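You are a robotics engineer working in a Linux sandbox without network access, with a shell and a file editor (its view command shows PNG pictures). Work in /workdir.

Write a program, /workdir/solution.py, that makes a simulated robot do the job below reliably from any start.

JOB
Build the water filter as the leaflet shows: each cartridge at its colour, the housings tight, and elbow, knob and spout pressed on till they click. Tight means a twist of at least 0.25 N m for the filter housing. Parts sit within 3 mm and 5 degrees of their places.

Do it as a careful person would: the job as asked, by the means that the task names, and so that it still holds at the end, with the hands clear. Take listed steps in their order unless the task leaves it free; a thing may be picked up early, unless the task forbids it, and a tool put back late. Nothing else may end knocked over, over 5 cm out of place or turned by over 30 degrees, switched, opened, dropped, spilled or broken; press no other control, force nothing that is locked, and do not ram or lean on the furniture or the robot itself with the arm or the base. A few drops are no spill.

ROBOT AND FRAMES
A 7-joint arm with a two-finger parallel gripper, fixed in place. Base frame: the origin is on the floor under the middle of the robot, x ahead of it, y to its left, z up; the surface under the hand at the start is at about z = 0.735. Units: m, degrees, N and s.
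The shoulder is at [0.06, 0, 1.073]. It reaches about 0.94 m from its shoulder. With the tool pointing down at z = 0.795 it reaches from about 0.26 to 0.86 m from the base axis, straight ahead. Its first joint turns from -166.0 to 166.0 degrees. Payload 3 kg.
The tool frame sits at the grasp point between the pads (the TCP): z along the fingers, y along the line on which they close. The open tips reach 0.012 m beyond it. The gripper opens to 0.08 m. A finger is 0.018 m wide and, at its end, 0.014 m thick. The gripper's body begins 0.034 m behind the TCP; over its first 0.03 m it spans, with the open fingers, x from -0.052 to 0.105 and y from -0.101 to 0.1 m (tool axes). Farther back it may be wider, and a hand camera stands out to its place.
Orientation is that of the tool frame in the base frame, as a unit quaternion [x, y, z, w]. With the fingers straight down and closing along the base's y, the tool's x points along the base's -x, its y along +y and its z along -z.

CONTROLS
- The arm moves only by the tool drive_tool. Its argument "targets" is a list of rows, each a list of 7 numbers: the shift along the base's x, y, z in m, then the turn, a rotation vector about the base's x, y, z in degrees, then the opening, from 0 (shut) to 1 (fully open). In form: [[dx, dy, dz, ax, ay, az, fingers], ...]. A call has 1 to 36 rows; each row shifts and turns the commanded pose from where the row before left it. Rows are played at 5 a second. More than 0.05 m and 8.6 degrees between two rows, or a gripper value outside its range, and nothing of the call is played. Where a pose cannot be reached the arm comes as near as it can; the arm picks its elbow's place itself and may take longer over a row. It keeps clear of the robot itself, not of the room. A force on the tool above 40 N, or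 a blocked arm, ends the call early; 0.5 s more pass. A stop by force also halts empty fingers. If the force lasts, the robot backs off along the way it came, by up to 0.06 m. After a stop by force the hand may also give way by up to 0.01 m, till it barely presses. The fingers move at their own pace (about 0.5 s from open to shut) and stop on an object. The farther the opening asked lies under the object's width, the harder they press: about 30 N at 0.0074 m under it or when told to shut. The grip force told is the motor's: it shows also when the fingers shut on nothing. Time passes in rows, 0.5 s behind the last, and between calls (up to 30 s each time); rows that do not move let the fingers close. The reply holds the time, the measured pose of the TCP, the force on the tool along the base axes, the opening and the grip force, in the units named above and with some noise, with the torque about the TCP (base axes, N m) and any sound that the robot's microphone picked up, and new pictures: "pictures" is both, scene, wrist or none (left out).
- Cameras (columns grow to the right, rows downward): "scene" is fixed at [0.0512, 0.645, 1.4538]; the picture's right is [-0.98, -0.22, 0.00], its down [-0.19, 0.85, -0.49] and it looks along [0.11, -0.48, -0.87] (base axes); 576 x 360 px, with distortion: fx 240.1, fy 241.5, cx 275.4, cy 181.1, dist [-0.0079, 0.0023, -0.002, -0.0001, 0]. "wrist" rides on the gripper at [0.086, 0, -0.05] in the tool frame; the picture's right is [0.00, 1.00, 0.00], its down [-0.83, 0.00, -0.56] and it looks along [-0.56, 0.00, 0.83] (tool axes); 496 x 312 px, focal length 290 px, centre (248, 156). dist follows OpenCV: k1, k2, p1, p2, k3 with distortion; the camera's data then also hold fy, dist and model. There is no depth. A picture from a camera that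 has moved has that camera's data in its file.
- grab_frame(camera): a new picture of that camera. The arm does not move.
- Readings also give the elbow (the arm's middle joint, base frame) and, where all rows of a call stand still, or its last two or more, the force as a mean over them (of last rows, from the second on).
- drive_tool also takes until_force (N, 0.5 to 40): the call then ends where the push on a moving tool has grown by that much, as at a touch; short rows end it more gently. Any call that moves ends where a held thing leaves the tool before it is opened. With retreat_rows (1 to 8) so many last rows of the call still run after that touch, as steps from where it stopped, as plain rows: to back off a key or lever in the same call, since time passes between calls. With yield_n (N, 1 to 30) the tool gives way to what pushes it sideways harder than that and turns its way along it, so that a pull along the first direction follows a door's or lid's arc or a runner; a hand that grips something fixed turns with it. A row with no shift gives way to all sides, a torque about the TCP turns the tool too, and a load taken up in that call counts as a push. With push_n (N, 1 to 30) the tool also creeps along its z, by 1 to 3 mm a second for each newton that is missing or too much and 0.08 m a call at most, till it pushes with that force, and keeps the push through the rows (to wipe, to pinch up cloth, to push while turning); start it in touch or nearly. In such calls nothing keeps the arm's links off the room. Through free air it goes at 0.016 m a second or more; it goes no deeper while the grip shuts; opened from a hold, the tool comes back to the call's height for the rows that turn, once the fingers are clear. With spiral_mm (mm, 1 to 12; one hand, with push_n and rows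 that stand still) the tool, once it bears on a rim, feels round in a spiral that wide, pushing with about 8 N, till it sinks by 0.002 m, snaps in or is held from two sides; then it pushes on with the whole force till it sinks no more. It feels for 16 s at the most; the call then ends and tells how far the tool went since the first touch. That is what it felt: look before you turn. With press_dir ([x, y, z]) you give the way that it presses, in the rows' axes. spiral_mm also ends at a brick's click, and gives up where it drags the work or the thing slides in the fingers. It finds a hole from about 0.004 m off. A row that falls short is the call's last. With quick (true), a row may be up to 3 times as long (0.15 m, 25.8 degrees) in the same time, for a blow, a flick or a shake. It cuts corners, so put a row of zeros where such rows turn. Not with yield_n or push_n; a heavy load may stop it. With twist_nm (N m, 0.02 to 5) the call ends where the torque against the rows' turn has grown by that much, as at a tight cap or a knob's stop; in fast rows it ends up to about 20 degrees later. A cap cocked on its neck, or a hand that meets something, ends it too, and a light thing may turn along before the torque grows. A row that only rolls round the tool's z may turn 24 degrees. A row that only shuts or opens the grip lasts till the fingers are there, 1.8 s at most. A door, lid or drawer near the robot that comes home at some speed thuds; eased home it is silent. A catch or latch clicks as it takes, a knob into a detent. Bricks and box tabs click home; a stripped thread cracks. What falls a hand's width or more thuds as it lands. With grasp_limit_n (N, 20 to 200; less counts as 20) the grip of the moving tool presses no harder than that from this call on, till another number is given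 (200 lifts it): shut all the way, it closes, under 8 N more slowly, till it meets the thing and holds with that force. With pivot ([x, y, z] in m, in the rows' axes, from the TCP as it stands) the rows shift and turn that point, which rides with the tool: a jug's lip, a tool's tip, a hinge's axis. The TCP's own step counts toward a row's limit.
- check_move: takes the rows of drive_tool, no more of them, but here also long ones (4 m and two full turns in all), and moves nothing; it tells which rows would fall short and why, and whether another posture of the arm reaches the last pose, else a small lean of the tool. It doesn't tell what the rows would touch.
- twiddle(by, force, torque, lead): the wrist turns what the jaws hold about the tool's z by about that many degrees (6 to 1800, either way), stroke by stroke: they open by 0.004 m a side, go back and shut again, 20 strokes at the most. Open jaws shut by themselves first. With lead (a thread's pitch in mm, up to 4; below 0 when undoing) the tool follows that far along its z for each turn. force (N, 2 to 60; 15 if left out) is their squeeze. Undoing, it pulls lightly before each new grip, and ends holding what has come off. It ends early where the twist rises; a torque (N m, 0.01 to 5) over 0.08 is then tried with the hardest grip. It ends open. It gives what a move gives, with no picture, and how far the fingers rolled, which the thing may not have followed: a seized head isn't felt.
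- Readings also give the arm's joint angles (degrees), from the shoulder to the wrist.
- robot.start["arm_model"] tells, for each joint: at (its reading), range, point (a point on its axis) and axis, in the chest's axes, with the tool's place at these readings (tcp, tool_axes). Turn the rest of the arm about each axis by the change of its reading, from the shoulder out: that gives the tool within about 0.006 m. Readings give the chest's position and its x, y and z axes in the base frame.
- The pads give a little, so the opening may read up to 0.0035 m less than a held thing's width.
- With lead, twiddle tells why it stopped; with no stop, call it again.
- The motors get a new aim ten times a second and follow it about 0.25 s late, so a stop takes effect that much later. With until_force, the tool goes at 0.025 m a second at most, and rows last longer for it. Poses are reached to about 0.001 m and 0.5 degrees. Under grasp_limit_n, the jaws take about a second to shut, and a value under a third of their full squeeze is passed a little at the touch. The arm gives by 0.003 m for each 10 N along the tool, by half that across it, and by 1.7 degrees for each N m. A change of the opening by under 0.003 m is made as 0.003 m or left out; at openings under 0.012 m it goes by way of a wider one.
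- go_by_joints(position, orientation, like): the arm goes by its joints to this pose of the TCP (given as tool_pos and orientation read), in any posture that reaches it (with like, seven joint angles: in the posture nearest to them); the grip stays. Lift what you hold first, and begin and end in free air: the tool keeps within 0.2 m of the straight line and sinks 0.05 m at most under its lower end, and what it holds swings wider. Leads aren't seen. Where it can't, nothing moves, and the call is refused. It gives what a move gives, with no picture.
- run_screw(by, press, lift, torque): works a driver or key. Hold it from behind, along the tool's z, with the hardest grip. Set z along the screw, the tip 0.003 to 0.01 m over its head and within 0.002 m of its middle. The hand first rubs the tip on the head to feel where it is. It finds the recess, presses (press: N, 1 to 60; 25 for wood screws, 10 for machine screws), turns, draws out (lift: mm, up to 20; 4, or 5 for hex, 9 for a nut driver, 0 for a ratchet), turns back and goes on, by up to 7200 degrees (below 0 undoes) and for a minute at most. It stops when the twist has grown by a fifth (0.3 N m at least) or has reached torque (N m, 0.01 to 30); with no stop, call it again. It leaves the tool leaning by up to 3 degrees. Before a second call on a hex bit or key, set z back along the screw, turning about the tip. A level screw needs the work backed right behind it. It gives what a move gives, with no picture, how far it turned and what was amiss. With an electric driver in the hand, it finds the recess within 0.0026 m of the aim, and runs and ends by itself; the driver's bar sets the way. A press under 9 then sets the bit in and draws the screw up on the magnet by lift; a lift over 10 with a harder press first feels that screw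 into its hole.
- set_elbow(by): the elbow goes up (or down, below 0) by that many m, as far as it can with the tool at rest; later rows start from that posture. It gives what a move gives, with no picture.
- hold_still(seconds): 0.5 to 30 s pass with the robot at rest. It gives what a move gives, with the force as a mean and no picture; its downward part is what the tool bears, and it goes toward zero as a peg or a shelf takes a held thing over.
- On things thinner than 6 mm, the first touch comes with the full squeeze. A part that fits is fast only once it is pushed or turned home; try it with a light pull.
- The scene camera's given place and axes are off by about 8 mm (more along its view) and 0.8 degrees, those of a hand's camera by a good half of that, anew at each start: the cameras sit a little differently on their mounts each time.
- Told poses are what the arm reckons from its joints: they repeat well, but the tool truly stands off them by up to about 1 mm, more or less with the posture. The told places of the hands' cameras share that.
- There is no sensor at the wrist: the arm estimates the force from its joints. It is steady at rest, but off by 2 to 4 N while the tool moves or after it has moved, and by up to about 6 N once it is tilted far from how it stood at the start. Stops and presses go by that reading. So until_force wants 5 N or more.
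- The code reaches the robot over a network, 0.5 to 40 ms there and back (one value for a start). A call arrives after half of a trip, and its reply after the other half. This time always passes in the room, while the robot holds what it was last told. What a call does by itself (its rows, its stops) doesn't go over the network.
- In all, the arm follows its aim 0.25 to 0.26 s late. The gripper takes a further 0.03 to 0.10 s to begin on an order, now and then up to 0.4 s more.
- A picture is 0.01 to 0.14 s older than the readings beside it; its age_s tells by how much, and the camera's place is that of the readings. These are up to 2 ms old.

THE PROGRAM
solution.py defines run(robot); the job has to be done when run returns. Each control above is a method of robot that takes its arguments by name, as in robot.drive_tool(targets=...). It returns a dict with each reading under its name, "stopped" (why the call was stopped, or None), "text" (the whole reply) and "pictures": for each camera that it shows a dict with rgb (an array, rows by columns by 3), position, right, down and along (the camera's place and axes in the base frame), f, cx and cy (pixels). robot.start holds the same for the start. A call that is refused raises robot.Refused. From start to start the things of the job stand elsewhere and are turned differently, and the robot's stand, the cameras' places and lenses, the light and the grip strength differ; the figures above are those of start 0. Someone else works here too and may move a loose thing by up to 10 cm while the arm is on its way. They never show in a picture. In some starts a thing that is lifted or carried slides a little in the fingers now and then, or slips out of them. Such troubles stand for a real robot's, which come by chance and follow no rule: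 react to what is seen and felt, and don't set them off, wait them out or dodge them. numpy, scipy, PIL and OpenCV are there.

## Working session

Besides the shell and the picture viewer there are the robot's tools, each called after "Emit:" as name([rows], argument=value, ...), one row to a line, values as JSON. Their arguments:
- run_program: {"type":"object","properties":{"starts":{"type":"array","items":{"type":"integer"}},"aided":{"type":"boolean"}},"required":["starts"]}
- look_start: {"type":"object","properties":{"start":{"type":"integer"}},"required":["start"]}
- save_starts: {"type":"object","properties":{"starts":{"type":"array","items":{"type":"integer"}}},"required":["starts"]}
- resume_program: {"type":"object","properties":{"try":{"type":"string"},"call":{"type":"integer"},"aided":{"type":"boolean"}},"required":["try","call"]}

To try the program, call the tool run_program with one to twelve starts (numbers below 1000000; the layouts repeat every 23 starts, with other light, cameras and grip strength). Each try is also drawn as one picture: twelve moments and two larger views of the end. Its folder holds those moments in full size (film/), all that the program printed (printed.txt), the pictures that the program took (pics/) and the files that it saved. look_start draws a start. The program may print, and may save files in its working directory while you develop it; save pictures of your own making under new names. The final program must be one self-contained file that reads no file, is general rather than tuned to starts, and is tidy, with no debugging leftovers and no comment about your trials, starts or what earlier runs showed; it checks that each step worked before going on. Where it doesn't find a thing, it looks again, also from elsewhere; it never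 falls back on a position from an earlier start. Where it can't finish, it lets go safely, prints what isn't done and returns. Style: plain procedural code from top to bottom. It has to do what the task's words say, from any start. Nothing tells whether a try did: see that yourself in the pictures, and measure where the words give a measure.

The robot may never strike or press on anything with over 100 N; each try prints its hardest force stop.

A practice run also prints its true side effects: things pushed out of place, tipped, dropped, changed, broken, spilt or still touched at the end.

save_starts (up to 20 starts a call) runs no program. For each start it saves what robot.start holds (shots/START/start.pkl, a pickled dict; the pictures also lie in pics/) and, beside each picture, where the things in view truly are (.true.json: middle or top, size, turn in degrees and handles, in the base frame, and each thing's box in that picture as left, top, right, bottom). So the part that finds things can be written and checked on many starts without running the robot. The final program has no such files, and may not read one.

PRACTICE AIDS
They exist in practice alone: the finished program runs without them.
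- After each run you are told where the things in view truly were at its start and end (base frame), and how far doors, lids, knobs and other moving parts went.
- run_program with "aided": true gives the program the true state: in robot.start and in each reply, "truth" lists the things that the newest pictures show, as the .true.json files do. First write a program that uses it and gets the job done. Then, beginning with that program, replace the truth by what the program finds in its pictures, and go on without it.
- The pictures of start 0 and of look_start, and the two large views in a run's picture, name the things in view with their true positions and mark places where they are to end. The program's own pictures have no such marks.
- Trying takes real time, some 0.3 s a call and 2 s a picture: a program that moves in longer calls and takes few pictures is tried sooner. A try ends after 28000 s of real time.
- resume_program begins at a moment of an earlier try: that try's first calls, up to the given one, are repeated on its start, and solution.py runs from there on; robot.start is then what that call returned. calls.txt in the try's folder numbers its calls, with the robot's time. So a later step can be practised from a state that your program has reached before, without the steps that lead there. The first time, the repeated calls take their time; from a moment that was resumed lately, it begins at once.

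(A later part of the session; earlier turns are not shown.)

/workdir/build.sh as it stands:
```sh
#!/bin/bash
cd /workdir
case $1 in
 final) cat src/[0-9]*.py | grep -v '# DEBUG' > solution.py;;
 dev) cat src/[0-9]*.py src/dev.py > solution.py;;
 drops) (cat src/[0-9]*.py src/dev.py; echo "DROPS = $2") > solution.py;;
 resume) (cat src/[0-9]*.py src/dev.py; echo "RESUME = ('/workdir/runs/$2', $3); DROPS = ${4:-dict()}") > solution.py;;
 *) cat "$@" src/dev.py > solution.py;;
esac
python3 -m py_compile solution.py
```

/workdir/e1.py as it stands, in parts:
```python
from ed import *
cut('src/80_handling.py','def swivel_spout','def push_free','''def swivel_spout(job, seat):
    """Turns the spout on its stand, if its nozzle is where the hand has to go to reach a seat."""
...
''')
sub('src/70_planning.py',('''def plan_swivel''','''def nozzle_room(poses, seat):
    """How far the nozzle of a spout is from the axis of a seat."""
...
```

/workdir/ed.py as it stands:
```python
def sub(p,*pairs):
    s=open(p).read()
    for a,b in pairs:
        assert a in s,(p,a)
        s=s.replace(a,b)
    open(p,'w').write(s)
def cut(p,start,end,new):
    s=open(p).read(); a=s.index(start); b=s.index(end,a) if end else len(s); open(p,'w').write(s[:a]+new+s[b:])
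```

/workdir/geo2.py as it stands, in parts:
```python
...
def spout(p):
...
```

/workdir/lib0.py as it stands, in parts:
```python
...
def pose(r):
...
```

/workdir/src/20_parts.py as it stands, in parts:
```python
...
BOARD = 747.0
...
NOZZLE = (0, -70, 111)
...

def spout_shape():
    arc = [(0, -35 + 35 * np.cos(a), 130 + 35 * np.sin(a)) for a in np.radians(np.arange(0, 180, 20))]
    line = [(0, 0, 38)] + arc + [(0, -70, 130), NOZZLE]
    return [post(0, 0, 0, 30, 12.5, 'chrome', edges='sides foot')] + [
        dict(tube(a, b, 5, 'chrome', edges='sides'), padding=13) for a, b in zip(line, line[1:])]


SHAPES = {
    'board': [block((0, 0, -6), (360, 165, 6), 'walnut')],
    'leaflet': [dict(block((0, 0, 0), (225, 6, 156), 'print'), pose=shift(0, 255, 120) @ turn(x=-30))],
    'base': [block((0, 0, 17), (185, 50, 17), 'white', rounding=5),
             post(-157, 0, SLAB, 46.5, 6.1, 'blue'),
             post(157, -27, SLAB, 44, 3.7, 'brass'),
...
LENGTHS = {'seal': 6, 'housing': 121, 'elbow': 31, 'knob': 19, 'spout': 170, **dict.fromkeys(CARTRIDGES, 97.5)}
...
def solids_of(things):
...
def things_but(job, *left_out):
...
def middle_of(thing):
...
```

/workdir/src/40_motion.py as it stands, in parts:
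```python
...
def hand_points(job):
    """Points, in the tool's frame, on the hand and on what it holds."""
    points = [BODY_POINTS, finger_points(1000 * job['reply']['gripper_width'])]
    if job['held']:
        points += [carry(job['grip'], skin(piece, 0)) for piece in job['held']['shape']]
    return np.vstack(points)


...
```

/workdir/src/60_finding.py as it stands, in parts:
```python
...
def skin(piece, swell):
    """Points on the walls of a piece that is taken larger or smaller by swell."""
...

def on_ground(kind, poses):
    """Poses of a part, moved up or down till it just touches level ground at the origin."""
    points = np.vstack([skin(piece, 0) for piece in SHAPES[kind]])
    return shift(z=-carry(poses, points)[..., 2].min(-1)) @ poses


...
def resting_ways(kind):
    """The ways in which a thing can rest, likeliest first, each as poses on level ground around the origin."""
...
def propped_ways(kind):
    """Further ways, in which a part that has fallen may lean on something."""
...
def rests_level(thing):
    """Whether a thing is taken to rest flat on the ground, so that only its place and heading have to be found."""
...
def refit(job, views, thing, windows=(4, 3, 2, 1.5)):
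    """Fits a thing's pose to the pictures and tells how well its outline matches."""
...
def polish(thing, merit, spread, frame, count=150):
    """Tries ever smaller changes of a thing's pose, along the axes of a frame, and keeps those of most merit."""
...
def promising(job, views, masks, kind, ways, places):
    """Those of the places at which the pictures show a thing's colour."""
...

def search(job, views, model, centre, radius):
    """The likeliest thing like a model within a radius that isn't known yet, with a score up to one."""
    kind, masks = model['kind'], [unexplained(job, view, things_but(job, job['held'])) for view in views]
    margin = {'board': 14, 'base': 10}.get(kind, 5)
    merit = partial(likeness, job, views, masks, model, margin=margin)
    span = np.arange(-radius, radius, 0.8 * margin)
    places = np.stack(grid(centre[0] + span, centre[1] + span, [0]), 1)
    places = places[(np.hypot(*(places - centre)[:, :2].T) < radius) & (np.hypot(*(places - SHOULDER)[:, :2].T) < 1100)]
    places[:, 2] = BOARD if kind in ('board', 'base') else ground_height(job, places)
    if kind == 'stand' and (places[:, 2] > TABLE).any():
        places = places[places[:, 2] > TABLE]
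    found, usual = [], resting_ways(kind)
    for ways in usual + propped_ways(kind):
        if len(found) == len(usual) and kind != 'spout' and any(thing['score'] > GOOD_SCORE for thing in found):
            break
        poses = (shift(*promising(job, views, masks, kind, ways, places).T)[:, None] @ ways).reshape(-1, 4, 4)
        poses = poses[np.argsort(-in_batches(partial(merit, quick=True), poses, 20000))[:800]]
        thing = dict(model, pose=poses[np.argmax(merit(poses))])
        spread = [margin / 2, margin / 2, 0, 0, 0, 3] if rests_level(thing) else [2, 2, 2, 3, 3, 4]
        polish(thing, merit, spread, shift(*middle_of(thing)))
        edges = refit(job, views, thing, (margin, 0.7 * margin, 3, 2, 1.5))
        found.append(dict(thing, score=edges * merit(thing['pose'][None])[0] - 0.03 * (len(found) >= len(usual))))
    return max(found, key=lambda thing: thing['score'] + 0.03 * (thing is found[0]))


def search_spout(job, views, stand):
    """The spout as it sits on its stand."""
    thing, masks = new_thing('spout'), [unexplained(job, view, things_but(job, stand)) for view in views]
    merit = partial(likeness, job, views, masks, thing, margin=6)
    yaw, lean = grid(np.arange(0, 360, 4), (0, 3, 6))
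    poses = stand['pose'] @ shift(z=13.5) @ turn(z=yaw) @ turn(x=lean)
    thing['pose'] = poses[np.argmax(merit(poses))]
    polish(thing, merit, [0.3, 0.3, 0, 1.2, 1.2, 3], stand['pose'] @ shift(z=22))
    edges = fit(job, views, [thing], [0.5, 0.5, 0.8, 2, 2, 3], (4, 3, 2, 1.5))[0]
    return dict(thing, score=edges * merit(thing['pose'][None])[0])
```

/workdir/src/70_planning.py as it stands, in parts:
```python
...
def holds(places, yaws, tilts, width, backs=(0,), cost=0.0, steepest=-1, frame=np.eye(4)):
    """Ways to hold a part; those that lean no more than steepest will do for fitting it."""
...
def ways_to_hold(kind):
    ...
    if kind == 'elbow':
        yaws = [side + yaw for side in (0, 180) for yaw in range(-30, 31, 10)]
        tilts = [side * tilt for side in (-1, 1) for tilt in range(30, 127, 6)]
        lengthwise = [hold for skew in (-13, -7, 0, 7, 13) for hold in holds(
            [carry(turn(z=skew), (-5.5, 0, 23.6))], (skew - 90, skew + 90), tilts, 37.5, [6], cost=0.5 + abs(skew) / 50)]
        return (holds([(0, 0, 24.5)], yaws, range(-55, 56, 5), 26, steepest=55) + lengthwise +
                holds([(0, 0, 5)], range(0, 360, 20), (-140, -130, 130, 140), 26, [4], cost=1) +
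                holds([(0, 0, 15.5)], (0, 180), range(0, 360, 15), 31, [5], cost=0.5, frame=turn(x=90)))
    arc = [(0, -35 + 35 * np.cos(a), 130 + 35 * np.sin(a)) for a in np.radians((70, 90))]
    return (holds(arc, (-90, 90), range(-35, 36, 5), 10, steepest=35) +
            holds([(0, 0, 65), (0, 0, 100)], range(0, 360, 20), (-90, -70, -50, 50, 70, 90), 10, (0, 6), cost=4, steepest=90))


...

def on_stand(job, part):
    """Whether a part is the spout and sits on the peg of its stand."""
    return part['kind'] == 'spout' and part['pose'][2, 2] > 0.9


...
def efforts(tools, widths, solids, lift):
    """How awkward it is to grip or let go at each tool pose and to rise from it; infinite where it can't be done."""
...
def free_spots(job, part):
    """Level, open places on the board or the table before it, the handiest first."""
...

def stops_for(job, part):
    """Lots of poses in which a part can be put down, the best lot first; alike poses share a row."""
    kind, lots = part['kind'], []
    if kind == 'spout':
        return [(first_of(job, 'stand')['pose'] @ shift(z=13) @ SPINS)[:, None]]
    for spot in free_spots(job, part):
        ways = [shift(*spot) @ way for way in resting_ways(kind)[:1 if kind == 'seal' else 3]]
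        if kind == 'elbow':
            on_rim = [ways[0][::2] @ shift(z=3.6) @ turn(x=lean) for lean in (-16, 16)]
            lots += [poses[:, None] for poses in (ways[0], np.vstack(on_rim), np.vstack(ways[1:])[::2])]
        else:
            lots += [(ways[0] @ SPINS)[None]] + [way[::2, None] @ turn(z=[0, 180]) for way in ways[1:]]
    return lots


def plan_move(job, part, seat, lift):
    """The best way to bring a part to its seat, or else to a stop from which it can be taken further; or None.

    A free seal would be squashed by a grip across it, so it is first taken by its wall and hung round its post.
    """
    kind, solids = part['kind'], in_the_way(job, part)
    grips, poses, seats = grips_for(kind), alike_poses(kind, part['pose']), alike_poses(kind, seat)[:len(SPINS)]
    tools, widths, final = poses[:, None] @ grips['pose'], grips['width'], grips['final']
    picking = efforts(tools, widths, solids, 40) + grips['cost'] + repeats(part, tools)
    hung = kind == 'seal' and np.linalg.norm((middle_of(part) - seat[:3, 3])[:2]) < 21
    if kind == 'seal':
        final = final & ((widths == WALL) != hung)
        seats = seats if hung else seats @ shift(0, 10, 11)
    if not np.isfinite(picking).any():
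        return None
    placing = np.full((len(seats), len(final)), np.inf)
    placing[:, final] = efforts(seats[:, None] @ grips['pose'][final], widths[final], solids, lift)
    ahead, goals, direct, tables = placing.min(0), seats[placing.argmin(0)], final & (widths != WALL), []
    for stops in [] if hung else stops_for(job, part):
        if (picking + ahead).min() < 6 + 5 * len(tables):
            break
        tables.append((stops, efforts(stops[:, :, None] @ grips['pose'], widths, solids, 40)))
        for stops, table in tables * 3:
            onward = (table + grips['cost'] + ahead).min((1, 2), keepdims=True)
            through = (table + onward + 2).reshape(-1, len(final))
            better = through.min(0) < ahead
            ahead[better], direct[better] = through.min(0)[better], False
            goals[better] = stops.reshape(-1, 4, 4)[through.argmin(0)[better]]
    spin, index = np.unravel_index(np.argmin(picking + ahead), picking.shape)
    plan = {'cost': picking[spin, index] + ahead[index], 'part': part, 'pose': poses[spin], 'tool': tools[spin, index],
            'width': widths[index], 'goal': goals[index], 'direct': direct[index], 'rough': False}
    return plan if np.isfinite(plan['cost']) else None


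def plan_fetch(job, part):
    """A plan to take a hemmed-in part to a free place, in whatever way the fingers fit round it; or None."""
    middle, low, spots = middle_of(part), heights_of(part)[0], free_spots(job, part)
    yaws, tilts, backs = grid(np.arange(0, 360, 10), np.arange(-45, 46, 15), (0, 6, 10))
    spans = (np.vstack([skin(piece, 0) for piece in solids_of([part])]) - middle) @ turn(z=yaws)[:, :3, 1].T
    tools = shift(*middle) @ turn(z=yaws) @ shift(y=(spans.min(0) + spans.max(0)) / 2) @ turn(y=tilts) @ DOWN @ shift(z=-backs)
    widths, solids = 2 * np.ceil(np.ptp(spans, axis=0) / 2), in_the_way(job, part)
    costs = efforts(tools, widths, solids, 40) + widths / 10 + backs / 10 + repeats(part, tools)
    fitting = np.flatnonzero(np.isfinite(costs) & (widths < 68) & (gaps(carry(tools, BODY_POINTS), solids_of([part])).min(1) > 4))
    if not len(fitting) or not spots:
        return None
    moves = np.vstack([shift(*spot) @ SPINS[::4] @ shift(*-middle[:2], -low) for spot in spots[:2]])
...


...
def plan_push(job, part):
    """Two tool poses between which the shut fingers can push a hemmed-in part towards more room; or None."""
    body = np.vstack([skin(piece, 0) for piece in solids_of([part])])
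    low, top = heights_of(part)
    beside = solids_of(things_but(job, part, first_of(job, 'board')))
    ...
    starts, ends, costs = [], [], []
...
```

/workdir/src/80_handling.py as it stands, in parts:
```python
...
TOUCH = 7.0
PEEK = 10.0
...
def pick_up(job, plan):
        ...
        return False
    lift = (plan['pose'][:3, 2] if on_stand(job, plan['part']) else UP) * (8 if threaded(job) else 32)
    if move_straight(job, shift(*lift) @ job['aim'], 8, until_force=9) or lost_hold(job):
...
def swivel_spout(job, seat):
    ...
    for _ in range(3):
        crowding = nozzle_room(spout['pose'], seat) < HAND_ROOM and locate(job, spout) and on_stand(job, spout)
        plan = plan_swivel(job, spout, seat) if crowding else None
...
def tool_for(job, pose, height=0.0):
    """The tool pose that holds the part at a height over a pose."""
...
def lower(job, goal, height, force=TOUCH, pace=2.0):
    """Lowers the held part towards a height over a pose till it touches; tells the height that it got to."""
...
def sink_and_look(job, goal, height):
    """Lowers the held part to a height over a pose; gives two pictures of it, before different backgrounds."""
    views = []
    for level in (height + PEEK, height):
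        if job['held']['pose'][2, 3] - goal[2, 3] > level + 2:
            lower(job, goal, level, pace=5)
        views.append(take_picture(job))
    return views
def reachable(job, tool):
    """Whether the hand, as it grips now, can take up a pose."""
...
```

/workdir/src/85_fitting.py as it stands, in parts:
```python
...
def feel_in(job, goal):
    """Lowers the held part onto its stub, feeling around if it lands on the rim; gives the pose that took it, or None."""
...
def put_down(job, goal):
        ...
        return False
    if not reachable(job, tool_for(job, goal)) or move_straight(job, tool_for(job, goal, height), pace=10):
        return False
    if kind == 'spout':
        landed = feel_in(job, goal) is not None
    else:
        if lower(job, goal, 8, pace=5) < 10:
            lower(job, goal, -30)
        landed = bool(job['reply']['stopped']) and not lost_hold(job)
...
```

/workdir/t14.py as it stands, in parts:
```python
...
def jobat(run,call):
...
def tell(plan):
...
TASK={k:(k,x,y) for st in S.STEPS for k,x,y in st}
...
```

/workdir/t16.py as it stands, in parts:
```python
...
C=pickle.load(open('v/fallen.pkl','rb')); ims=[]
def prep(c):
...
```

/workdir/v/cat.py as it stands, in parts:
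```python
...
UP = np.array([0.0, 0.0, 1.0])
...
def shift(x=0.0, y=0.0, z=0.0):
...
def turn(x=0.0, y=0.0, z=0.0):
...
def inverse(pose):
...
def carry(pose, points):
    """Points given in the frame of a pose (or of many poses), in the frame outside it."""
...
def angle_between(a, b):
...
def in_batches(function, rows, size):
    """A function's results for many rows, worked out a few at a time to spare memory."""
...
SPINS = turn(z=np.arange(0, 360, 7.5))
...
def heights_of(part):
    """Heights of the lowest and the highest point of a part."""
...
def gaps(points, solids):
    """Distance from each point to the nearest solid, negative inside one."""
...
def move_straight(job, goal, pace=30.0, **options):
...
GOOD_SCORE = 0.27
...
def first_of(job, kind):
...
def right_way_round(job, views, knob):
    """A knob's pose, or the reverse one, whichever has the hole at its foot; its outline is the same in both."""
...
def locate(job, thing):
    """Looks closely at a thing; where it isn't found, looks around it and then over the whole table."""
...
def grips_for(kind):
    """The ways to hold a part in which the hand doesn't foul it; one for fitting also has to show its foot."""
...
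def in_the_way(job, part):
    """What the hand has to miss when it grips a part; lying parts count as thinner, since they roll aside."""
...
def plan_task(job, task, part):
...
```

View /workdir/v/a.png

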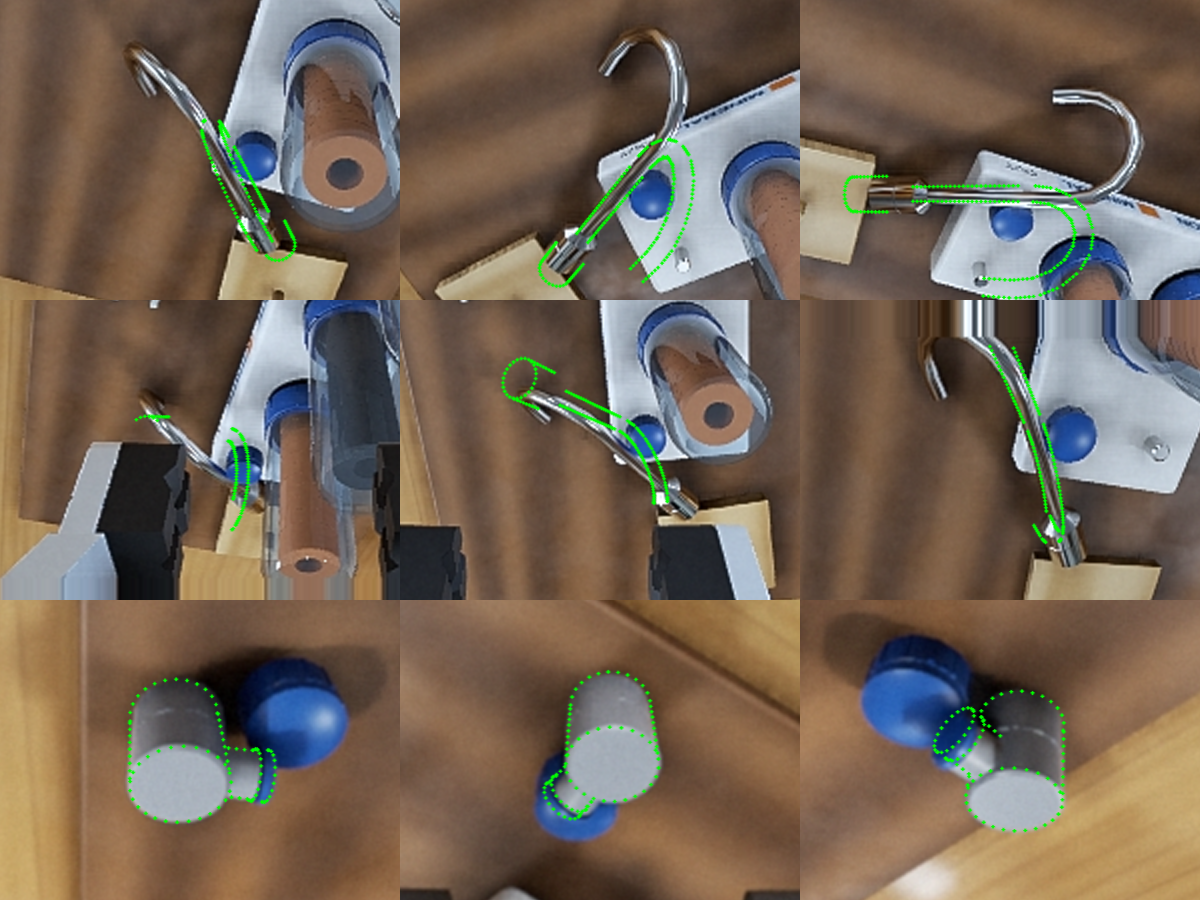

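```bash
cd /workdir && cat > /tmp/e3.py <<'EOF'
from ed import *
cut('src/60_finding.py',"    found, usual = [], resting_ways(kind)","def search_spout(",'''    found = [best_of(job, views, masks, model, ways, places, margin) for ways in resting_ways(kind)]
    if kind == 'spout' or max(thing['score'] for thing in found) < GOOD_SCORE:
        places = np.vstack([places, places[places[:, 2] > BOARD] * [1, 1, 0] + BOARD * UP])
        propped = [best_of(job, views, masks, model, ways, places, margin) for ways in propped_ways(kind)]
        found += [dict(thing, score=thing['score'] - 0.03) for thing in propped]
    return max(found, key=lambda thing: thing['score'] + 0.03 * (thing is found[0]))


''')
sub('src/60_finding.py',("def search(job, views, model, centre, radius):",'''def best_of(job, views, masks, model, ways, places, margin):
    """The thing like a model that matches the pictures best, of those that rest in these ways at these places."""
    merit = partial(likeness, job, views, masks, model, margin=margin)
    poses = (shift(*promising(job, views, masks, model['kind'], ways, places).T)[:, None] @ ways).reshape(-1, 4, 4)
    poses = poses[np.argsort(-in_batches(partial(merit, quick=True), poses, 20000))[:800]]
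    thing = dict(model, pose=poses[np.argmax(merit(poses))])
    spread = [margin / 2, margin / 2, 0, 0, 0, 3] if rests_level(thing) else [2, 2, 2, 3, 3, 4]
    polish(thing, merit, spread, shift(*middle_of(thing)))
    if model['kind'] == 'spout' and not rests_level(thing):
        poses = (thing['pose'] @ shift(z=np.arange(-30, 31, 5))[:, None] @ SPINS).reshape(-1, 4, 4)
        thing['pose'] = poses[np.argmax(merit(poses))]
        polish(thing, merit, spread, shift(*middle_of(thing)))
    edges = refit(job, views, thing, (margin, 0.7 * margin, 3, 2, 1.5))
    return dict(thing, score=edges * merit(thing['pose'][None])[0])


def search(job, views, model, centre, radius):'''),
("""    merit = partial(likeness, job, views, masks, model, margin=margin)
    span =""","    span ="))

sub('src/70_planning.py',
("""    arc = [(0, -35 + 35 * np.cos(a), 130 + 35 * np.sin(a)) for a in np.radians((70, 90))]
    return (holds(arc, (-90, 90), range(-35, 36, 5), 10, steepest=35) +
            holds([(0, 0, 65), (0, 0, 100)], range(0, 360, 20), (-90, -70, -50, 50, 70, 90), 10, (0, 6), cost=4, steepest=90))
""","""    flat = [side * tilt for side in (-1, 1) for tilt in range(50, 131, 10)]
    return (holds([on_bend(70), on_bend(90)], (-90, 90), range(-35, 36, 5), 10, steepest=35) +
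            holds([(0, 0, 55), (0, 0, 80), (0, 0, 105)], (0, 180), flat, 10, (6, 8, 10, 12), cost=3, steepest=80) +
            holds([(0, 0, 16)], (0, 180), flat[::2], 25, (2, 5), cost=3) +
            [hold for angle in (30, 70, 110, 150, 180)
             for hold in holds([on_bend(angle)], (0, 180), flat[::2], 10, (8, 10, 12), cost=4, frame=turn(x=angle))])
"""))
sub('src/20_parts.py',("""def spout_shape():
    arc = [(0, -35 + 35 * np.cos(a), 130 + 35 * np.sin(a)) for a in np.radians(np.arange(0, 180, 20))]
    line = [(0, 0, 38)] + arc + [(0, -70, 130), NOZZLE]
""",'''def on_bend(angle):
    """A point on the middle line of the spout's bend."""
    return 0, -35 + 35 * np.cos(np.radians(angle)), 130 + 35 * np.sin(np.radians(angle))


def spout_shape():
    line = [(0, 0, 38), *map(on_bend, range(0, 181, 20)), NOZZLE]
'''))
cut('src/70_planning.py','def stops_for(job, part):','def plan_move(','''def stops_for(job, part):
    """Lots of poses in which a part can be put down, the best lot first; alike poses share a row."""
    kind, beside = part['kind'], solids_of(things_but(job, part, first_of(job, 'board')))
    lots = [(first_of(job, 'stand')['pose'] @ shift(z=13) @ SPINS)[:, None]] if kind == 'spout' else []
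    for spot in free_spots(job, part):
        ways = [shift(*spot) @ way for way in resting_ways(kind)]
        if kind == 'spout':
            lying = np.vstack(ways)[::3]
            lots += [lying[gaps(carry(lying, points_on(kind)), beside).min(1) > 15, None]]
        elif kind == 'elbow':
            lots += [ways[0][::2, None], np.vstack(ways[1:3])[::3, None]]
        else:
            lots += [(ways[0] @ SPINS)[None]] + [way[::2, None] @ turn(z=[0, 180]) for way in ways[1:2] * (kind != 'seal')]
    return [lot for lot in lots if len(lot)]


def with_leans(kind, stops):
    """Adds to each row of stops the leaning poses from which a squat part, once let go, falls into that stop."""
    if kind not in ('knob', 'elbow'):
        return stops
    angles = np.array([-1, 1]) * (30 if kind == 'knob' and stops[0, 0, 2, 2] > 0.9 else 16)
    middle = shift(z=LENGTHS[kind] / 2)
    leans = middle @ (turn(y=angles) if kind == 'knob' else turn(x=angles)) @ inverse(middle)
    ground = carry(stops[0, 0], points_on(kind))[:, 2].min()
    return np.hstack([stops, *[shift(z=ground) @ on_ground(kind, stops @ lean) for lean in leans]])


''')
sub('src/70_planning.py',
("""        tables.append((stops, efforts(stops[:, :, None] @ grips['pose'], widths, solids, 40)))
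        for stops, table in tables * 3:
            onward = (table + grips['cost'] + ahead).min((1, 2), keepdims=True)
            through = (table + onward + 2).reshape(-1, len(final))
            better = through.min(0) < ahead
            ahead[better], direct[better] = through.min(0)[better], False
            goals[better] = stops.reshape(-1, 4, 4)[through.argmin(0)[better]]
""","""        releases = with_leans(kind, stops)
        tables.append((releases, stops.shape[1], efforts(releases[:, :, None] @ grips['pose'], widths, solids, 40)))
        for releases, settled, table in tables * 3:
            onward = (table[:, :settled] + grips['cost'] + ahead).min((1, 2), keepdims=True)
            through = (table + onward + 2 + (np.arange(table.shape[1]) >= settled)[:, None]).reshape(-1, len(final))
            better = through.min(0) < ahead
            ahead[better], direct[better] = through.min(0)[better], False
            goals[better] = releases.reshape(-1, 4, 4)[through.argmin(0)[better]]
"""))
sub('src/60_finding.py',('''def on_ground(kind, poses):
    """Poses of a part, moved up or down till it just touches level ground at the origin."""
    points = np.vstack([skin(piece, 0) for piece in SHAPES[kind]])
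    return shift(z=-carry(poses, points)[..., 2].min(-1)) @ poses
''','''def points_on(kind):
    return np.vstack([skin(piece, 0) for piece in SHAPES[kind]])


def on_ground(kind, poses):
    """Poses of a part, moved up or down till it just touches level ground at the origin."""
    return shift(z=-carry(poses, points_on(kind))[..., 2].min(-1)) @ poses
'''))
sub('src/70_planning.py',("np.vstack([skin(piece, 0) for piece in solids_of([part])]) - middle","carry(part['pose'], points_on(part['kind'])) - middle"),
("    body = np.vstack([skin(piece, 0) for piece in solids_of([part])])\n","    body = carry(part['pose'], points_on(part['kind']))\n"))
sub('src/40_motion.py',("        points += [carry(job['grip'], skin(piece, 0)) for piece in job['held']['shape']]","        points.append(carry(job['grip'], points_on(job['held']['kind'])))"))
EOF
PYTHONPATH=. python3 /tmp/e3.py && python3 t16.py spout | cut -c1-90 | awk 'NR==1||NR==8||NR==9' && cat > t20.py <<'EOF'
from t16 import *
for i,c in enumerate(C):
    if c['kind'] not in sys.argv[1] or c['d']>float(sys.argv[2]): continue
    job,V,th,tc=prep(c); job['survey']=jobat(c['run'],min(int(f.split('job')[-1][:-4]) for f in glob.glob(f"runs/{c['run']}/job*.pkl")))['survey']
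    job['things']=[t for t in job['things'] if t is th or not t['failures']]
    f=S.search(dict(job,things=S.things_but(job,th)),V,th,tc+[20,-15,0],90)
    th['pose']=S.right_way_round(job,V,f) if c['kind']=='knob' else f['pose']; th['misses']=[]
    t0=time.process_time(); plan=S.plan_task(job,TASK[c['kind']],th)
    print(i,c['run'],c['kind'],tc.round(),c['truth']['tilt'],tell(plan),f'{time.process_time()-t0:.1f}s',flush=True)
EOF
python3 t20.py spout 410; python3 t20.py knob,elbow 260 | grep -v hole
```

```text
0 034_start0 364 spout d 399 score 0.29 err [-2.5 -0.2  1.4] tilt 102 98 2.2s
23 034_start19 272 spout d 387 score 0.16 err [23.  26.  44.8] tilt 71 68 2.2s
24 034_start19 282 spout d 493 score 0.16 err [14.9 30.2 70.8] tilt 68 68 2.3s
0 034_start0 spout [758. 291. 763.] 98 w10 cost 14.7 rel 90 at [ 10. -70. 130.] pick tilt 12 stop [875. 311. 760.] lean 0 3.4s
1 034_start0 spout [692. 272. 756.] 93 w10 cost 14.8 rel 70 at [ 11. -70. 134.] pick tilt 23 stop [876. 311. 760.] lean 0 3.4s
2 034_start0 spout [679. 249. 756.] 93 w10 cost 14.8 rel 70 at [ 11.  -0. 109.] pick tilt 23 stop [876. 311. 760.] lean 0 3.4s
10 034_start12 spout [729. 244. 756.] 93 w10 cost 13.1 rel 90 at [ 12. -70. 130.] pick tilt 4 stop [840. 274. 760.] lean 0 3.7s
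16 034_start14 spout [854. 122. 756.] 93 w10 cost 18.5 rel 70 at [-11. -70. 134.] pick tilt 23 stop [956. 159. 760.] lean 0 4.1s
23 034_start19 spout [803. 257. 769.] 68 NONE 6.7s
30 034_start20 spout [776. 164. 756.] 93 w10 cost 14.1 rel 90 at [ 12. -70. 130.] pick tilt 4 stop [909. 189. 760.] lean 0 3.4s
31 034_start20 spout [751. 153. 756.] 93 w10 cost 14.2 rel 90 at [ 12. -70. 130.] pick tilt 4 stop [910. 188. 760.] lean 0 3.7s
39 034_start22 spout [714. 238. 756.] 93 w10 cost 13.3 rel 90 at [ 12. -70. 130.] pick tilt 4 stop [839. 274. 760.] lean 0 4.0s
40 034_start22 spout [668. 188. 755.] 93 w10 cost 12.6 rel 70 at [ 11.   0. 109.] pick tilt 23 stop [839. 276. 760.] lean 0 4.1s
54 034_start5 spout [771. 215. 756.] 93 w10 cost 13.2 rel 90 at [ 12. -70. 130.] pick tilt 4 stop [875. 240. 760.] lean 0 3.7s
55 034_start5 spout [796. 243. 756.] 93 w10 cost 13.1 rel 90 at [ 12. -70. 130.] pick tilt 4 stop [875. 240. 760.] lean 0 3.7s
64 034_start7 spout [756. 232. 756.] 93 w10 cost 12.7 rel 70 at [-11. -70. 134.] pick tilt 23 stop [839. 277. 760.] lean 0 3.5s
65 034_start7 spout [731. 207. 756.] 93 w10 cost 14.2 rel 70 at [-11.   0.  84.] pick tilt 23 stop [841. 274. 760.] lean 0 3.5s
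5 034_start10 elbow [604. 179. 759.] 90 w38 cost 9.3 rel 66 at [-4.  7. 26.] pick tilt 24 stop [577.  33. 739.] lean 16 5.4s
6 034_start10 elbow [616. 132. 747.] 90 w31 cost 13.3 rel 90 at [ 2. -4. 16.] pick tilt 14 stop [560.  37. 748.] lean 90 7.1s
7 034_start10 elbow [567.  36. 747.] 90 w38 cost 8.7 rel 48 at [-4. -6. 28.] pick tilt 43 stop [579.  34. 739.] lean 16 5.5s
8 034_start10 elbow [619.  83. 747.] 90 w38 cost 8.1 rel 66 at [-4. -7. 26.] pick tilt 23 stop [577.  41. 739.] lean 16 5.3s
12 034_start12 knob [700. 315. 795.] 29 w26 cost 2.4 rel 20 at [-0.  0. 16.] pick tilt 10 direct 1.8s
15 034_start12 elbow [427. 574. 759.] 90 w38 cost 11.7 rel 78 at [-5.  6. 25.] pick tilt 16 stop [152. 508. 739.] lean 16 3.6s
20 034_start18 knob [598.   8. 748.] 89 w26 cost 8.3 rel 60 at [-3.  0. 18.] pick tilt 30 stop [582.  24. 742.] lean 30 3.0s
21 034_start18 elbow [634. 193. 763.] 180 w26 cost 16.1 rel 140 at [0. 3. 2.] pick tilt 40 stop [580.  43. 756.] lean 106 17.2s
22 034_start18 elbow [604.  98. 747.] 90 w38 cost 9.1 rel 48 at [-4.  6. 28.] pick tilt 42 stop [580.  24. 739.] lean 16 6.2s
25 034_start19 elbow [608. 277. 760.] 90 w31 cost 13.4 rel 90 at [-0.  5. 15.] pick tilt 1 stop [575.  93. 748.] lean 90 10.1s
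26 034_start19 elbow [582. 109. 747.] 90 w38 cost 8.3 rel 48 at [-4.  6. 28.] pick tilt 41 stop [578. 105. 739.] lean 16 7.9s
28 034_start19 elbow [575.   0. 747.] 90 w38 cost 8.4 rel 48 at [-4.  6. 28.] pick tilt 41 stop [578. 105. 739.] lean 16 7.6s
32 034_start20 knob [692. 181. 760.] 85 w26 cost 12.4 rel 80 at [-4. -0. 17.] pick tilt 10 stop [575.  51. 748.] lean 90 7.3s
33 034_start20 knob [628.  36. 748.] 85 w26 cost 9.3 rel 70 at [ 4. -0. 17.] pick tilt 20 stop [589.  51. 742.] lean 30 4.6s
34 034_start20 knob [524.  47. 744.] 180 w26 cost 15.5 rel 140 at [-3.  0.  1.] pick tilt 40 stop [586.  42. 752.] lean 106 7.0s
36 034_start20 elbow [ 659. -121.  751.] 180 w26 cost 16.4 rel 140 at [ 0. -3.  2.] pick tilt 40 stop [590. -14. 756.] lean 106 15.5s
37 034_start20 elbow [598.   1. 747.] 90 w38 cost 8.0 rel 66 at [-4. -7. 26.] pick tilt 25 stop [592.   5. 739.] lean 16 6.4s
41 034_start22 elbow [631. 203. 764.] 3 w26 cost 3.9 rel 15 at [-0.  0. 24.] pick tilt 15 stop [583.  30. 735.] lean 0 6.5s
44 034_start22 elbow [661.  24. 747.] 90 w38 cost 9.9 rel 54 at [-4. -6. 27.] pick tilt 36 stop [587.  28. 739.] lean 16 6.4s
45 034_start3 knob [ 627. -293.  756.] 180 w26 cost 15.7 rel 140 at [-3.  0.  1.] pick tilt 40 stop [ 388. -396.  752.] lean 106 6.0s
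47 034_start3 knob [ 611. -306.  756.] 180 w26 cost 15.4 rel 140 at [-3.  0.  1.] pick tilt 40 stop [ 388. -396.  752.] lean 106 6.4s
49 034_start3 elbow [ 455. -271.  747.] 90 w31 cost 13.0 rel 90 at [ 2.  4. 16.] pick tilt 14 stop [ 403. -377.  748.] lean 90 11.1s
50 034_start3 elbow [ 388. -386.  747.] 90 w38 cost 7.8 rel 66 at [-4.  7. 26.] pick tilt 26 stop [ 393. -394.  739.] lean 16 8.1s
56 034_start5 knob [725. 254. 756.] 180 w26 cost 16.9 rel 140 at [-3. -0.  1.] pick tilt 40 stop [583.  62. 752.] lean 106 11.6s
58 034_start5 knob [673. 128. 756.] 180 w26 cost 14.6 rel 130 at [-3. -0.  1.] pick tilt 50 stop [583.  62. 752.] lean 106 7.5s
60 034_start5 elbow [617. 205. 759.] 90 w38 cost 8.1 rel 66 at [-4.  7. 26.] pick tilt 26 stop [586.  72. 739.] lean 16 10.6s
61 034_start5 elbow [626. 203. 762.] 54 w26 cost 4.5 rel 30 at [-0. -0. 24.] pick tilt 24 stop [582.  71. 735.] lean 0 10.8s
```

```bash
cd /workdir && cat > /tmp/e4.py <<'EOF'
from ed import *
sub('src/70_planning.py',
("10, (6, 8, 10, 12), cost=3, steepest=80)","10, (6, 8, 10, 12), cost=3)"),
("""        tables.append((releases, stops.shape[1], efforts(releases[:, :, None] @ grips['pose'], widths, solids, 40)))
""","""        table = efforts(releases[:, :, None] @ grips['pose'], widths, solids, 40)
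        if on_peg(kind, stops[0, 0]):
            table[..., ~final & (np.abs(grips['pose'][:, 1, 3]) > 1)] = np.inf
        tables.append((releases, stops.shape[1], table))
"""),
('''def on_stand(job, part):
    """Whether a part is the spout and sits on the peg of its stand."""
    return part['kind'] == 'spout' and part['pose'][2, 2] > 0.9
''','''def on_peg(kind, pose):
    """Whether a part is the spout and stands up, as it does only on a peg."""
    return kind == 'spout' and pose[2, 2] > 0.9
'''),
("""    middle, low, spots = middle_of(part), heights_of(part)[0], free_spots(job, part)
""","""    middle, low = middle_of(part), heights_of(part)[0]
    spots = [spot for spot in free_spots(job, part) if np.linalg.norm(spot - middle) > 70]
"""))
sub('src/80_handling.py',
("if on_stand(job, plan['part']) else UP)","if on_peg(plan['part']['kind'], plan['pose']) else UP)"),
("locate(job, spout) and on_stand(job, spout)","locate(job, spout) and on_peg('spout', spout['pose'])"),
("""    views = []
    for level in (height + PEEK, height):
        if job['held']['pose'][2, 3] - goal[2, 3] > level + 2:
            lower(job, goal, level, pace=5)
""","""    views, touched = [], False
    for level in (height + PEEK, height):
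        if not touched and job['held']['pose'][2, 3] - goal[2, 3] > level + 2:
            touched = lower(job, goal, level, pace=5) > level + 3
"""))
sub('src/85_fitting.py',
("""    if not reachable(job, tool_for(job, goal)) or move_straight(job, tool_for(job, goal, height), pace=10):
        return False
    if kind == 'spout':
        landed = feel_in(job, goal) is not None
    else:
        if lower(job, goal, 8, pace=5) < 10:
""","""    if not reachable(job, tool_for(job, goal)):
        return False
    touched = move_straight(job, tool_for(job, goal, height), pace=4, until_force=TOUCH)
    if on_peg(kind, goal):
        landed = not touched and feel_in(job, goal) is not None
    else:
        if not touched and lower(job, goal, 8, pace=5) < 10:
"""))
EOF
PYTHONPATH=. python3 /tmp/e4.py; grep -n on_stand src/*.py; python3 t20.py spout 410; for s in 12 20 22 0 5 7 3 14; do grep -m1 -o -E "^\[[0-9]+ p[0-9]+\] \('spout'.{40}" runs/034_start$s/out.txt | sed "s/^/$s /"; grep -A40 "dropped spout" runs/034_start$s/out.txt | grep -m1 -o -E "^\[[0-9]+ p[0-9]+\] .{50}"; done
```

```text
0 034_start0 spout [758. 291. 763.] 98 w25 cost 20.5 rel 90 at [ 5. -0. 16.] pick tilt 12 stop [510. 244. 751.] lean 93 5.0s
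1 034_start0 spout [692. 272. 756.] 93 w10 cost 15.5 rel 60 at [ 10.  -0. 111.] pick tilt 33 stop [876. 311. 760.] lean 0 3.3s
2 034_start0 spout [679. 249. 756.] 93 w10 cost 14.8 rel 70 at [ 11.  -0. 109.] pick tilt 23 stop [876. 311. 760.] lean 0 3.3s
10 034_start12 spout [729. 244. 756.] 93 w10 cost 13.2 rel 80 at [ 10.   0. 107.] pick tilt 13 stop [840. 274. 760.] lean 0 3.5s
16 034_start14 spout [854. 122. 756.] 93 NONE 5.3s
23 034_start19 spout [803. 257. 769.] 68 NONE 6.6s
30 034_start20 spout [776. 164. 756.] 93 w10 cost 15.3 rel 60 at [ 10.   0. 111.] pick tilt 33 stop [909. 189. 760.] lean 0 3.3s
31 034_start20 spout [751. 153. 756.] 93 w10 cost 19.4 rel 90 at [12.  0. 55.] pick tilt 4 stop [511.  93. 751.] lean 93 5.3s
39 034_start22 spout [714. 238. 756.] 93 w10 cost 19.1 rel 90 at [ 12. -70. 130.] pick tilt 4 stop [597.  47. 751.] lean 93 5.2s
40 034_start22 spout [668. 188. 755.] 93 w10 cost 12.6 rel 70 at [ 11.   0. 109.] pick tilt 23 stop [839. 276. 760.] lean 0 4.0s
54 034_start5 spout [771. 215. 756.] 93 w10 cost 13.2 rel 60 at [ 10.  -0. 111.] pick tilt 33 stop [875. 240. 760.] lean 0 3.7s
55 034_start5 spout [796. 243. 756.] 93 w10 cost 19.6 rel 90 at [ 12. -70. 130.] pick tilt 4 stop [539. 145. 751.] lean 93 5.5s
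64 034_start7 spout [756. 232. 756.] 93 w25 cost 16.8 rel 70 at [-5.  0. 18.] pick tilt 23 stop [490.  80. 751.] lean 93 4.6s
65 034_start7 spout [731. 207. 756.] 93 w10 cost 14.2 rel 70 at [-11.   0.  84.] pick tilt 23 stop [841. 274. 760.] lean 0 3.6s
12 [1118 p371] ('spout', 157, 24) at [836. 267. 847.] up0.99 er
[1157 p384] ('spout', 157, 24) at [712. 276. 752.] up-0.02 err
20 [1774 p546] ('spout', 157, 24) at [903. 182. 847.] up0.99 er
[1812 p559] ('spout', 157, 24) at [773. 195. 758.] up-0.03 err
22 [909 p269] ('spout', 157, 24) at [835. 268. 847.] up1.00 er
[946 p282] ('spout', 157, 24) at [707. 266. 755.] up0.01 err 
0 [1013 p358] ('spout', 157, 24) at [870. 304. 846.] up0.99 er
[1051 p371] ('spout', 157, 24) at [757. 323. 761.] up-0.12 err
5 [1811 p567] ('spout', 157, 24) at [870. 233. 847.] up1.00 er
[1849 p580] ('spout', 157, 24) at [753. 244. 753.] up0.02 err 
7 [858 p242] ('spout', 157, 24) at [834. 270. 847.] up0.99 er
[895 p255] ('spout', 157, 24) at [783. 248. 758.] up-0.04 err
3 [1572 p445] ('spout', 157, 24) at [ 715. -409.  847.] up0.99
[1608 p458] ('spout', 157, 24) at [ 648. -351.  758.] up-0.03 
14 [1944 p626] ('spout', 157, 24) at [949. 153. 847.] up0.99 er
[1975 p636] ('spout', 157, 24) at [885. 123. 758.] up-0.05 err
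```

```bash
cd /workdir && cat > t21.py <<'EOF'
from t16 import *
c=C[16]; job,V,th,tc=prep(c); job['survey']=jobat(c['run'],1944)['survey']
job['things']=[t for t in job['things'] if t is th or not t['failures']]
f=S.search(dict(job,things=S.things_but(job,th)),V,th,tc+[20,-15,0],90); th['pose']=f['pose']
for t in job['things']: print(t['kind'],S.middle_of(t).round(),t['pose'][2,2].round(2))
g=S.grips_for('spout'); solids=S.in_the_way(job,th)
pick=S.efforts(th['pose']@g['pose'],g['width'],solids,40)
lots=S.stops_for(job,th); print([l.shape for l in lots],[l[0,0,:3,3].round() for l in lots])
T=[S.efforts(l[:,:,None]@g['pose'],g['width'],solids,40).min((0,1)) for l in lots]
for k in range(len(pick)):
    if np.isfinite(pick[k]) or (np.isfinite(T[0][k]) and abs(g['pose'][k,1,3])<1): print(k,g['pose'][k,:3,3].round(),round(S.angle_between(g['pose'][k,:3,2],-S.UP)),g['pose'][k,0,0].round(1),round(pick[k],1),[round(t[k],1) for t in T])
EOF
python3 t21.py | head -70
```

```text
base [736. 339. 764.] 1.0
board [702. 316. 764.] 1.0
leaflet [702. 316. 764.] 1.0
stand [956. 159. 764.] 1.0
rest [580. 299. 764.] 1.0
spout [885. 122. 758.] -0.06
[(48, 1, 4, 4), (24, 1, 4, 4), (24, 1, 4, 4), (24, 1, 4, 4)] [array([956., 159., 760.]), array([498.,  26., 751.]), array([384., 139., 751.]), array([611., -87., 751.])]
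60 [-8.  0. 61.] 50 -0.6 inf [np.float64(2.5), np.float64(0.8), np.float64(0.8), np.float64(0.8)]
61 [-9.  0. 63.] 50 -0.6 inf [np.float64(2.5), np.float64(0.7), np.float64(0.7), np.float64(0.8)]
124 [ 8. -0. 61.] 50 0.6 inf [np.float64(2.5), np.float64(0.8), np.float64(0.8), np.float64(0.8)]
125 [ 9. -0. 63.] 50 0.6 inf [np.float64(2.5), np.float64(0.7), np.float64(0.7), np.float64(0.7)]
188 [-9.  0. 88.] 50 -0.6 inf [np.float64(2.4), np.float64(0.8), np.float64(0.8), np.float64(0.8)]
190 [-7.  0. 84.] 60 -0.5 inf [np.float64(2.8), np.float64(1.0), np.float64(1.0), np.float64(1.0)]
191 [-9.  0. 85.] 60 -0.5 inf [np.float64(2.8), np.float64(0.6), np.float64(0.6), np.float64(0.7)]
192 [-10.   0.  86.] 60 -0.5 inf [np.float64(2.8), np.float64(0.5), np.float64(0.5), np.float64(0.5)]
194 [-8.  0. 83.] 70 -0.3 inf [np.float64(3.4), np.float64(0.6), np.float64(0.6), np.float64(0.6)]
195 [-9.  0. 83.] 70 -0.3 inf [np.float64(3.4), np.float64(0.3), np.float64(0.3), np.float64(0.3)]
196 [-11.   0.  84.] 70 -0.3 inf [np.float64(3.4), np.float64(0.3), np.float64(0.3), np.float64(0.3)]
221 [ 5.  0. 84.] 50 -0.6 inf [np.float64(2.8), np.float64(inf), np.float64(inf), np.float64(inf)]
222 [ 6.  0. 85.] 50 -0.6 inf [np.float64(2.6), np.float64(inf), np.float64(inf), np.float64(inf)]
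223 [ 8.  0. 86.] 50 -0.6 inf [np.float64(2.6), np.float64(inf), np.float64(inf), np.float64(inf)]
224 [ 9.  0. 88.] 50 -0.6 inf [np.float64(2.6), np.float64(inf), np.float64(inf), np.float64(inf)]
226 [ 7.  0. 84.] 60 -0.5 inf [np.float64(3.1), np.float64(2.5), np.float64(2.6), np.float64(2.5)]
227 [ 9.  0. 85.] 60 -0.5 inf [np.float64(2.9), np.float64(2.0), np.float64(2.0), np.float64(1.9)]
228 [10.  0. 86.] 60 -0.5 inf [np.float64(2.8), np.float64(1.6), np.float64(1.6), np.float64(1.5)]
230 [ 8.  0. 83.] 70 -0.3 inf [np.float64(3.3), np.float64(1.0), np.float64(1.1), np.float64(0.9)]
231 [ 9.  0. 83.] 70 -0.3 inf [np.float64(3.2), np.float64(0.7), np.float64(0.8), np.float64(0.6)]
232 [11.  0. 84.] 70 -0.3 inf [np.float64(3.3), np.float64(0.7), np.float64(0.8), np.float64(0.6)]
253 [ 9. -0. 88.] 50 0.6 inf [np.float64(2.4), np.float64(0.8), np.float64(0.8), np.float64(0.8)]
255 [ 7. -0. 84.] 60 0.5 inf [np.float64(2.8), np.float64(1.0), np.float64(1.0), np.float64(1.0)]
256 [ 9. -0. 85.] 60 0.5 inf [np.float64(2.8), np.float64(0.6), np.float64(0.6), np.float64(0.7)]
257 [10. -0. 86.] 60 0.5 inf [np.float64(2.8), np.float64(0.5), np.float64(0.5), np.float64(0.5)]
259 [ 8. -0. 83.] 70 0.3 inf [np.float64(3.4), np.float64(0.6), np.float64(0.6), np.float64(0.6)]
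260 [ 9. -0. 83.] 70 0.3 inf [np.float64(3.4), np.float64(0.3), np.float64(0.3), np.float64(0.3)]
261 [11. -0. 84.] 70 0.3 inf [np.float64(3.4), np.float64(0.3), np.float64(0.3), np.float64(0.3)]
286 [-5.  0. 84.] 50 0.6 inf [np.float64(2.8), np.float64(inf), np.float64(inf), np.float64(inf)]
287 [-6.  0. 85.] 50 0.6 inf [np.float64(2.6), np.float64(inf), np.float64(inf), np.float64(inf)]
288 [-8.  0. 86.] 50 0.6 inf [np.float64(2.6), np.float64(inf), np.float64(inf), np.float64(inf)]
289 [-9.  0. 88.] 50 0.6 inf [np.float64(2.6), np.float64(inf), np.float64(inf), np.float64(inf)]
291 [-7.  0. 84.] 60 0.5 inf [np.float64(3.1), np.float64(2.6), np.float64(2.7), np.float64(2.5)]
292 [-9.  0. 85.] 60 0.5 inf [np.float64(2.9), np.float64(2.0), np.float64(2.1), np.float64(1.9)]
293 [-10.   0.  86.] 60 0.5 inf [np.float64(2.8), np.float64(1.7), np.float64(1.7), np.float64(1.6)]
295 [-8.  0. 83.] 70 0.3 inf [np.float64(3.3), np.float64(1.0), np.float64(1.2), np.float64(0.9)]
296 [-9.  0. 83.] 70 0.3 inf [np.float64(3.2), np.float64(0.7), np.float64(0.9), np.float64(0.6)]
297 [-11.   0.  84.] 70 0.3 inf [np.float64(3.3), np.float64(0.7), np.float64(0.9), np.float64(0.6)]
318 [ -5.   0. 109.] 50 -0.6 inf [np.float64(2.3), np.float64(inf), np.float64(inf), np.float64(inf)]
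319 [ -6.   0. 110.] 50 -0.6 inf [np.float64(2.3), np.float64(inf), np.float64(inf), np.float64(inf)]
320 [ -8.   0. 111.] 50 -0.6 inf [np.float64(2.3), np.float64(1.4), np.float64(1.4), np.float64(1.4)]
321 [ -9.   0. 113.] 50 -0.6 inf [np.float64(2.2), np.float64(1.0), np.float64(1.1), np.float64(1.1)]
322 [ -5.   0. 108.] 60 -0.5 inf [np.float64(2.7), np.float64(inf), np.float64(inf), np.float64(inf)]
323 [ -7.   0. 109.] 60 -0.5 inf [np.float64(2.7), np.float64(1.3), np.float64(1.3), np.float64(1.3)]
324 [ -9.   0. 110.] 60 -0.5 inf [np.float64(2.6), np.float64(0.9), np.float64(0.9), np.float64(1.0)]
325 [-10.   0. 111.] 60 -0.5 inf [np.float64(2.5), np.float64(0.6), np.float64(0.6), np.float64(0.7)]
326 [ -6.   0. 107.] 70 -0.3 inf [np.float64(3.2), np.float64(inf), np.float64(inf), np.float64(inf)]
327 [ -8.   0. 108.] 70 -0.3 inf [np.float64(3.2), np.float64(0.9), np.float64(0.9), np.float64(0.9)]
328 [ -9.   0. 108.] 70 -0.3 inf [np.float64(3.3), np.float64(0.5), np.float64(0.5), np.float64(0.5)]
329 [-11.   0. 109.] 70 -0.3 inf [np.float64(3.2), np.float64(0.3), np.float64(0.3), np.float64(0.3)]
347 [  5.   0. 109.] 50 -0.6 inf [np.float64(2.6), np.float64(inf), np.float64(inf), np.float64(inf)]
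348 [  6.   0. 110.] 50 -0.6 inf [np.float64(2.5), np.float64(inf), np.float64(inf), np.float64(inf)]
349 [  8.   0. 111.] 50 -0.6 inf [np.float64(2.4), np.float64(inf), np.float64(inf), np.float64(inf)]
350 [  9.   0. 113.] 50 -0.6 inf [np.float64(2.3), np.float64(inf), np.float64(inf), np.float64(inf)]
351 [  5.   0. 108.] 60 -0.5 inf [np.float64(2.7), np.float64(inf), np.float64(inf), np.float64(inf)]
352 [  7.   0. 109.] 60 -0.5 inf [np.float64(2.6), np.float64(3.0), np.float64(3.1), np.float64(3.0)]
353 [  9.   0. 110.] 60 -0.5 inf [np.float64(2.5), np.float64(2.4), np.float64(2.5), np.float64(2.4)]
354 [ 10.   0. 111.] 60 -0.5 inf [np.float64(2.5), np.float64(1.9), np.float64(1.9), np.float64(1.9)]
355 [  6.   0. 107.] 70 -0.3 inf [np.float64(3.1), np.float64(inf), np.float64(inf), np.float64(inf)]
356 [  8.   0. 108.] 70 -0.3 inf [np.float64(3.1), np.float64(1.2), np.float64(1.3), np.float64(1.2)]
357 [  9.   0. 108.] 70 -0.3 inf [np.float64(3.2), np.float64(0.9), np.float64(1.0), np.float64(0.8)]
358 [ 11.   0. 109.] 70 -0.3 inf [np.float64(3.1), np.float64(0.7), np.float64(0.8), np.float64(0.6)]
379 [  5.  -0. 109.] 50 0.6 inf [np.float64(2.3), np.float64(inf), np.float64(inf), np.float64(inf)]Exception ignored on flushing sys.stdout:
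BrokenPipeError: [Errno 32] Broken pipe
```

```bash
cd /workdir && cat > /tmp/e5.py <<'EOF'
from ed import *
sub('src/70_planning.py',
("holds([(0, 0, 16)], (0, 180), flat[::2], 25, (2, 5), cost=3)","holds([(0, 0, 16)], (-20, 0, 20, 160, 180, 200), flat[::2], 25, (2, 5, 9), cost=3)"))
EOF
PYTHONPATH=. python3 /tmp/e5.py; python3 t20.py spout 345; ./build.sh drops "dict(elbow=(.4,1),knob=(.9,1),spout=(.9,1))" && echo built
```

```text
1 034_start0 spout [692. 272. 756.] 93 w10 cost 15.5 rel 60 at [ 10.  -0. 111.] pick tilt 33 stop [876. 311. 760.] lean 0 3.7s
2 034_start0 spout [679. 249. 756.] 93 w10 cost 14.8 rel 70 at [ 11.  -0. 109.] pick tilt 23 stop [876. 311. 760.] lean 0 3.6s
16 034_start14 spout [854. 122. 756.] 93 NONE 5.5s
31 034_start20 spout [751. 153. 756.] 93 w10 cost 19.4 rel 90 at [12.  0. 55.] pick tilt 4 stop [511.  93. 751.] lean 93 5.6s
40 034_start22 spout [668. 188. 755.] 93 w10 cost 12.6 rel 70 at [ 11.   0. 109.] pick tilt 23 stop [839. 276. 760.] lean 0 4.2s
55 034_start5 spout [796. 243. 756.] 93 w10 cost 19.6 rel 90 at [ 12. -70. 130.] pick tilt 4 stop [539. 145. 751.] lean 93 6.0s
65 034_start7 spout [731. 207. 756.] 93 w10 cost 14.2 rel 70 at [-11.   0.  84.] pick tilt 23 stop [841. 274. 760.] lean 0 3.9s
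built
```

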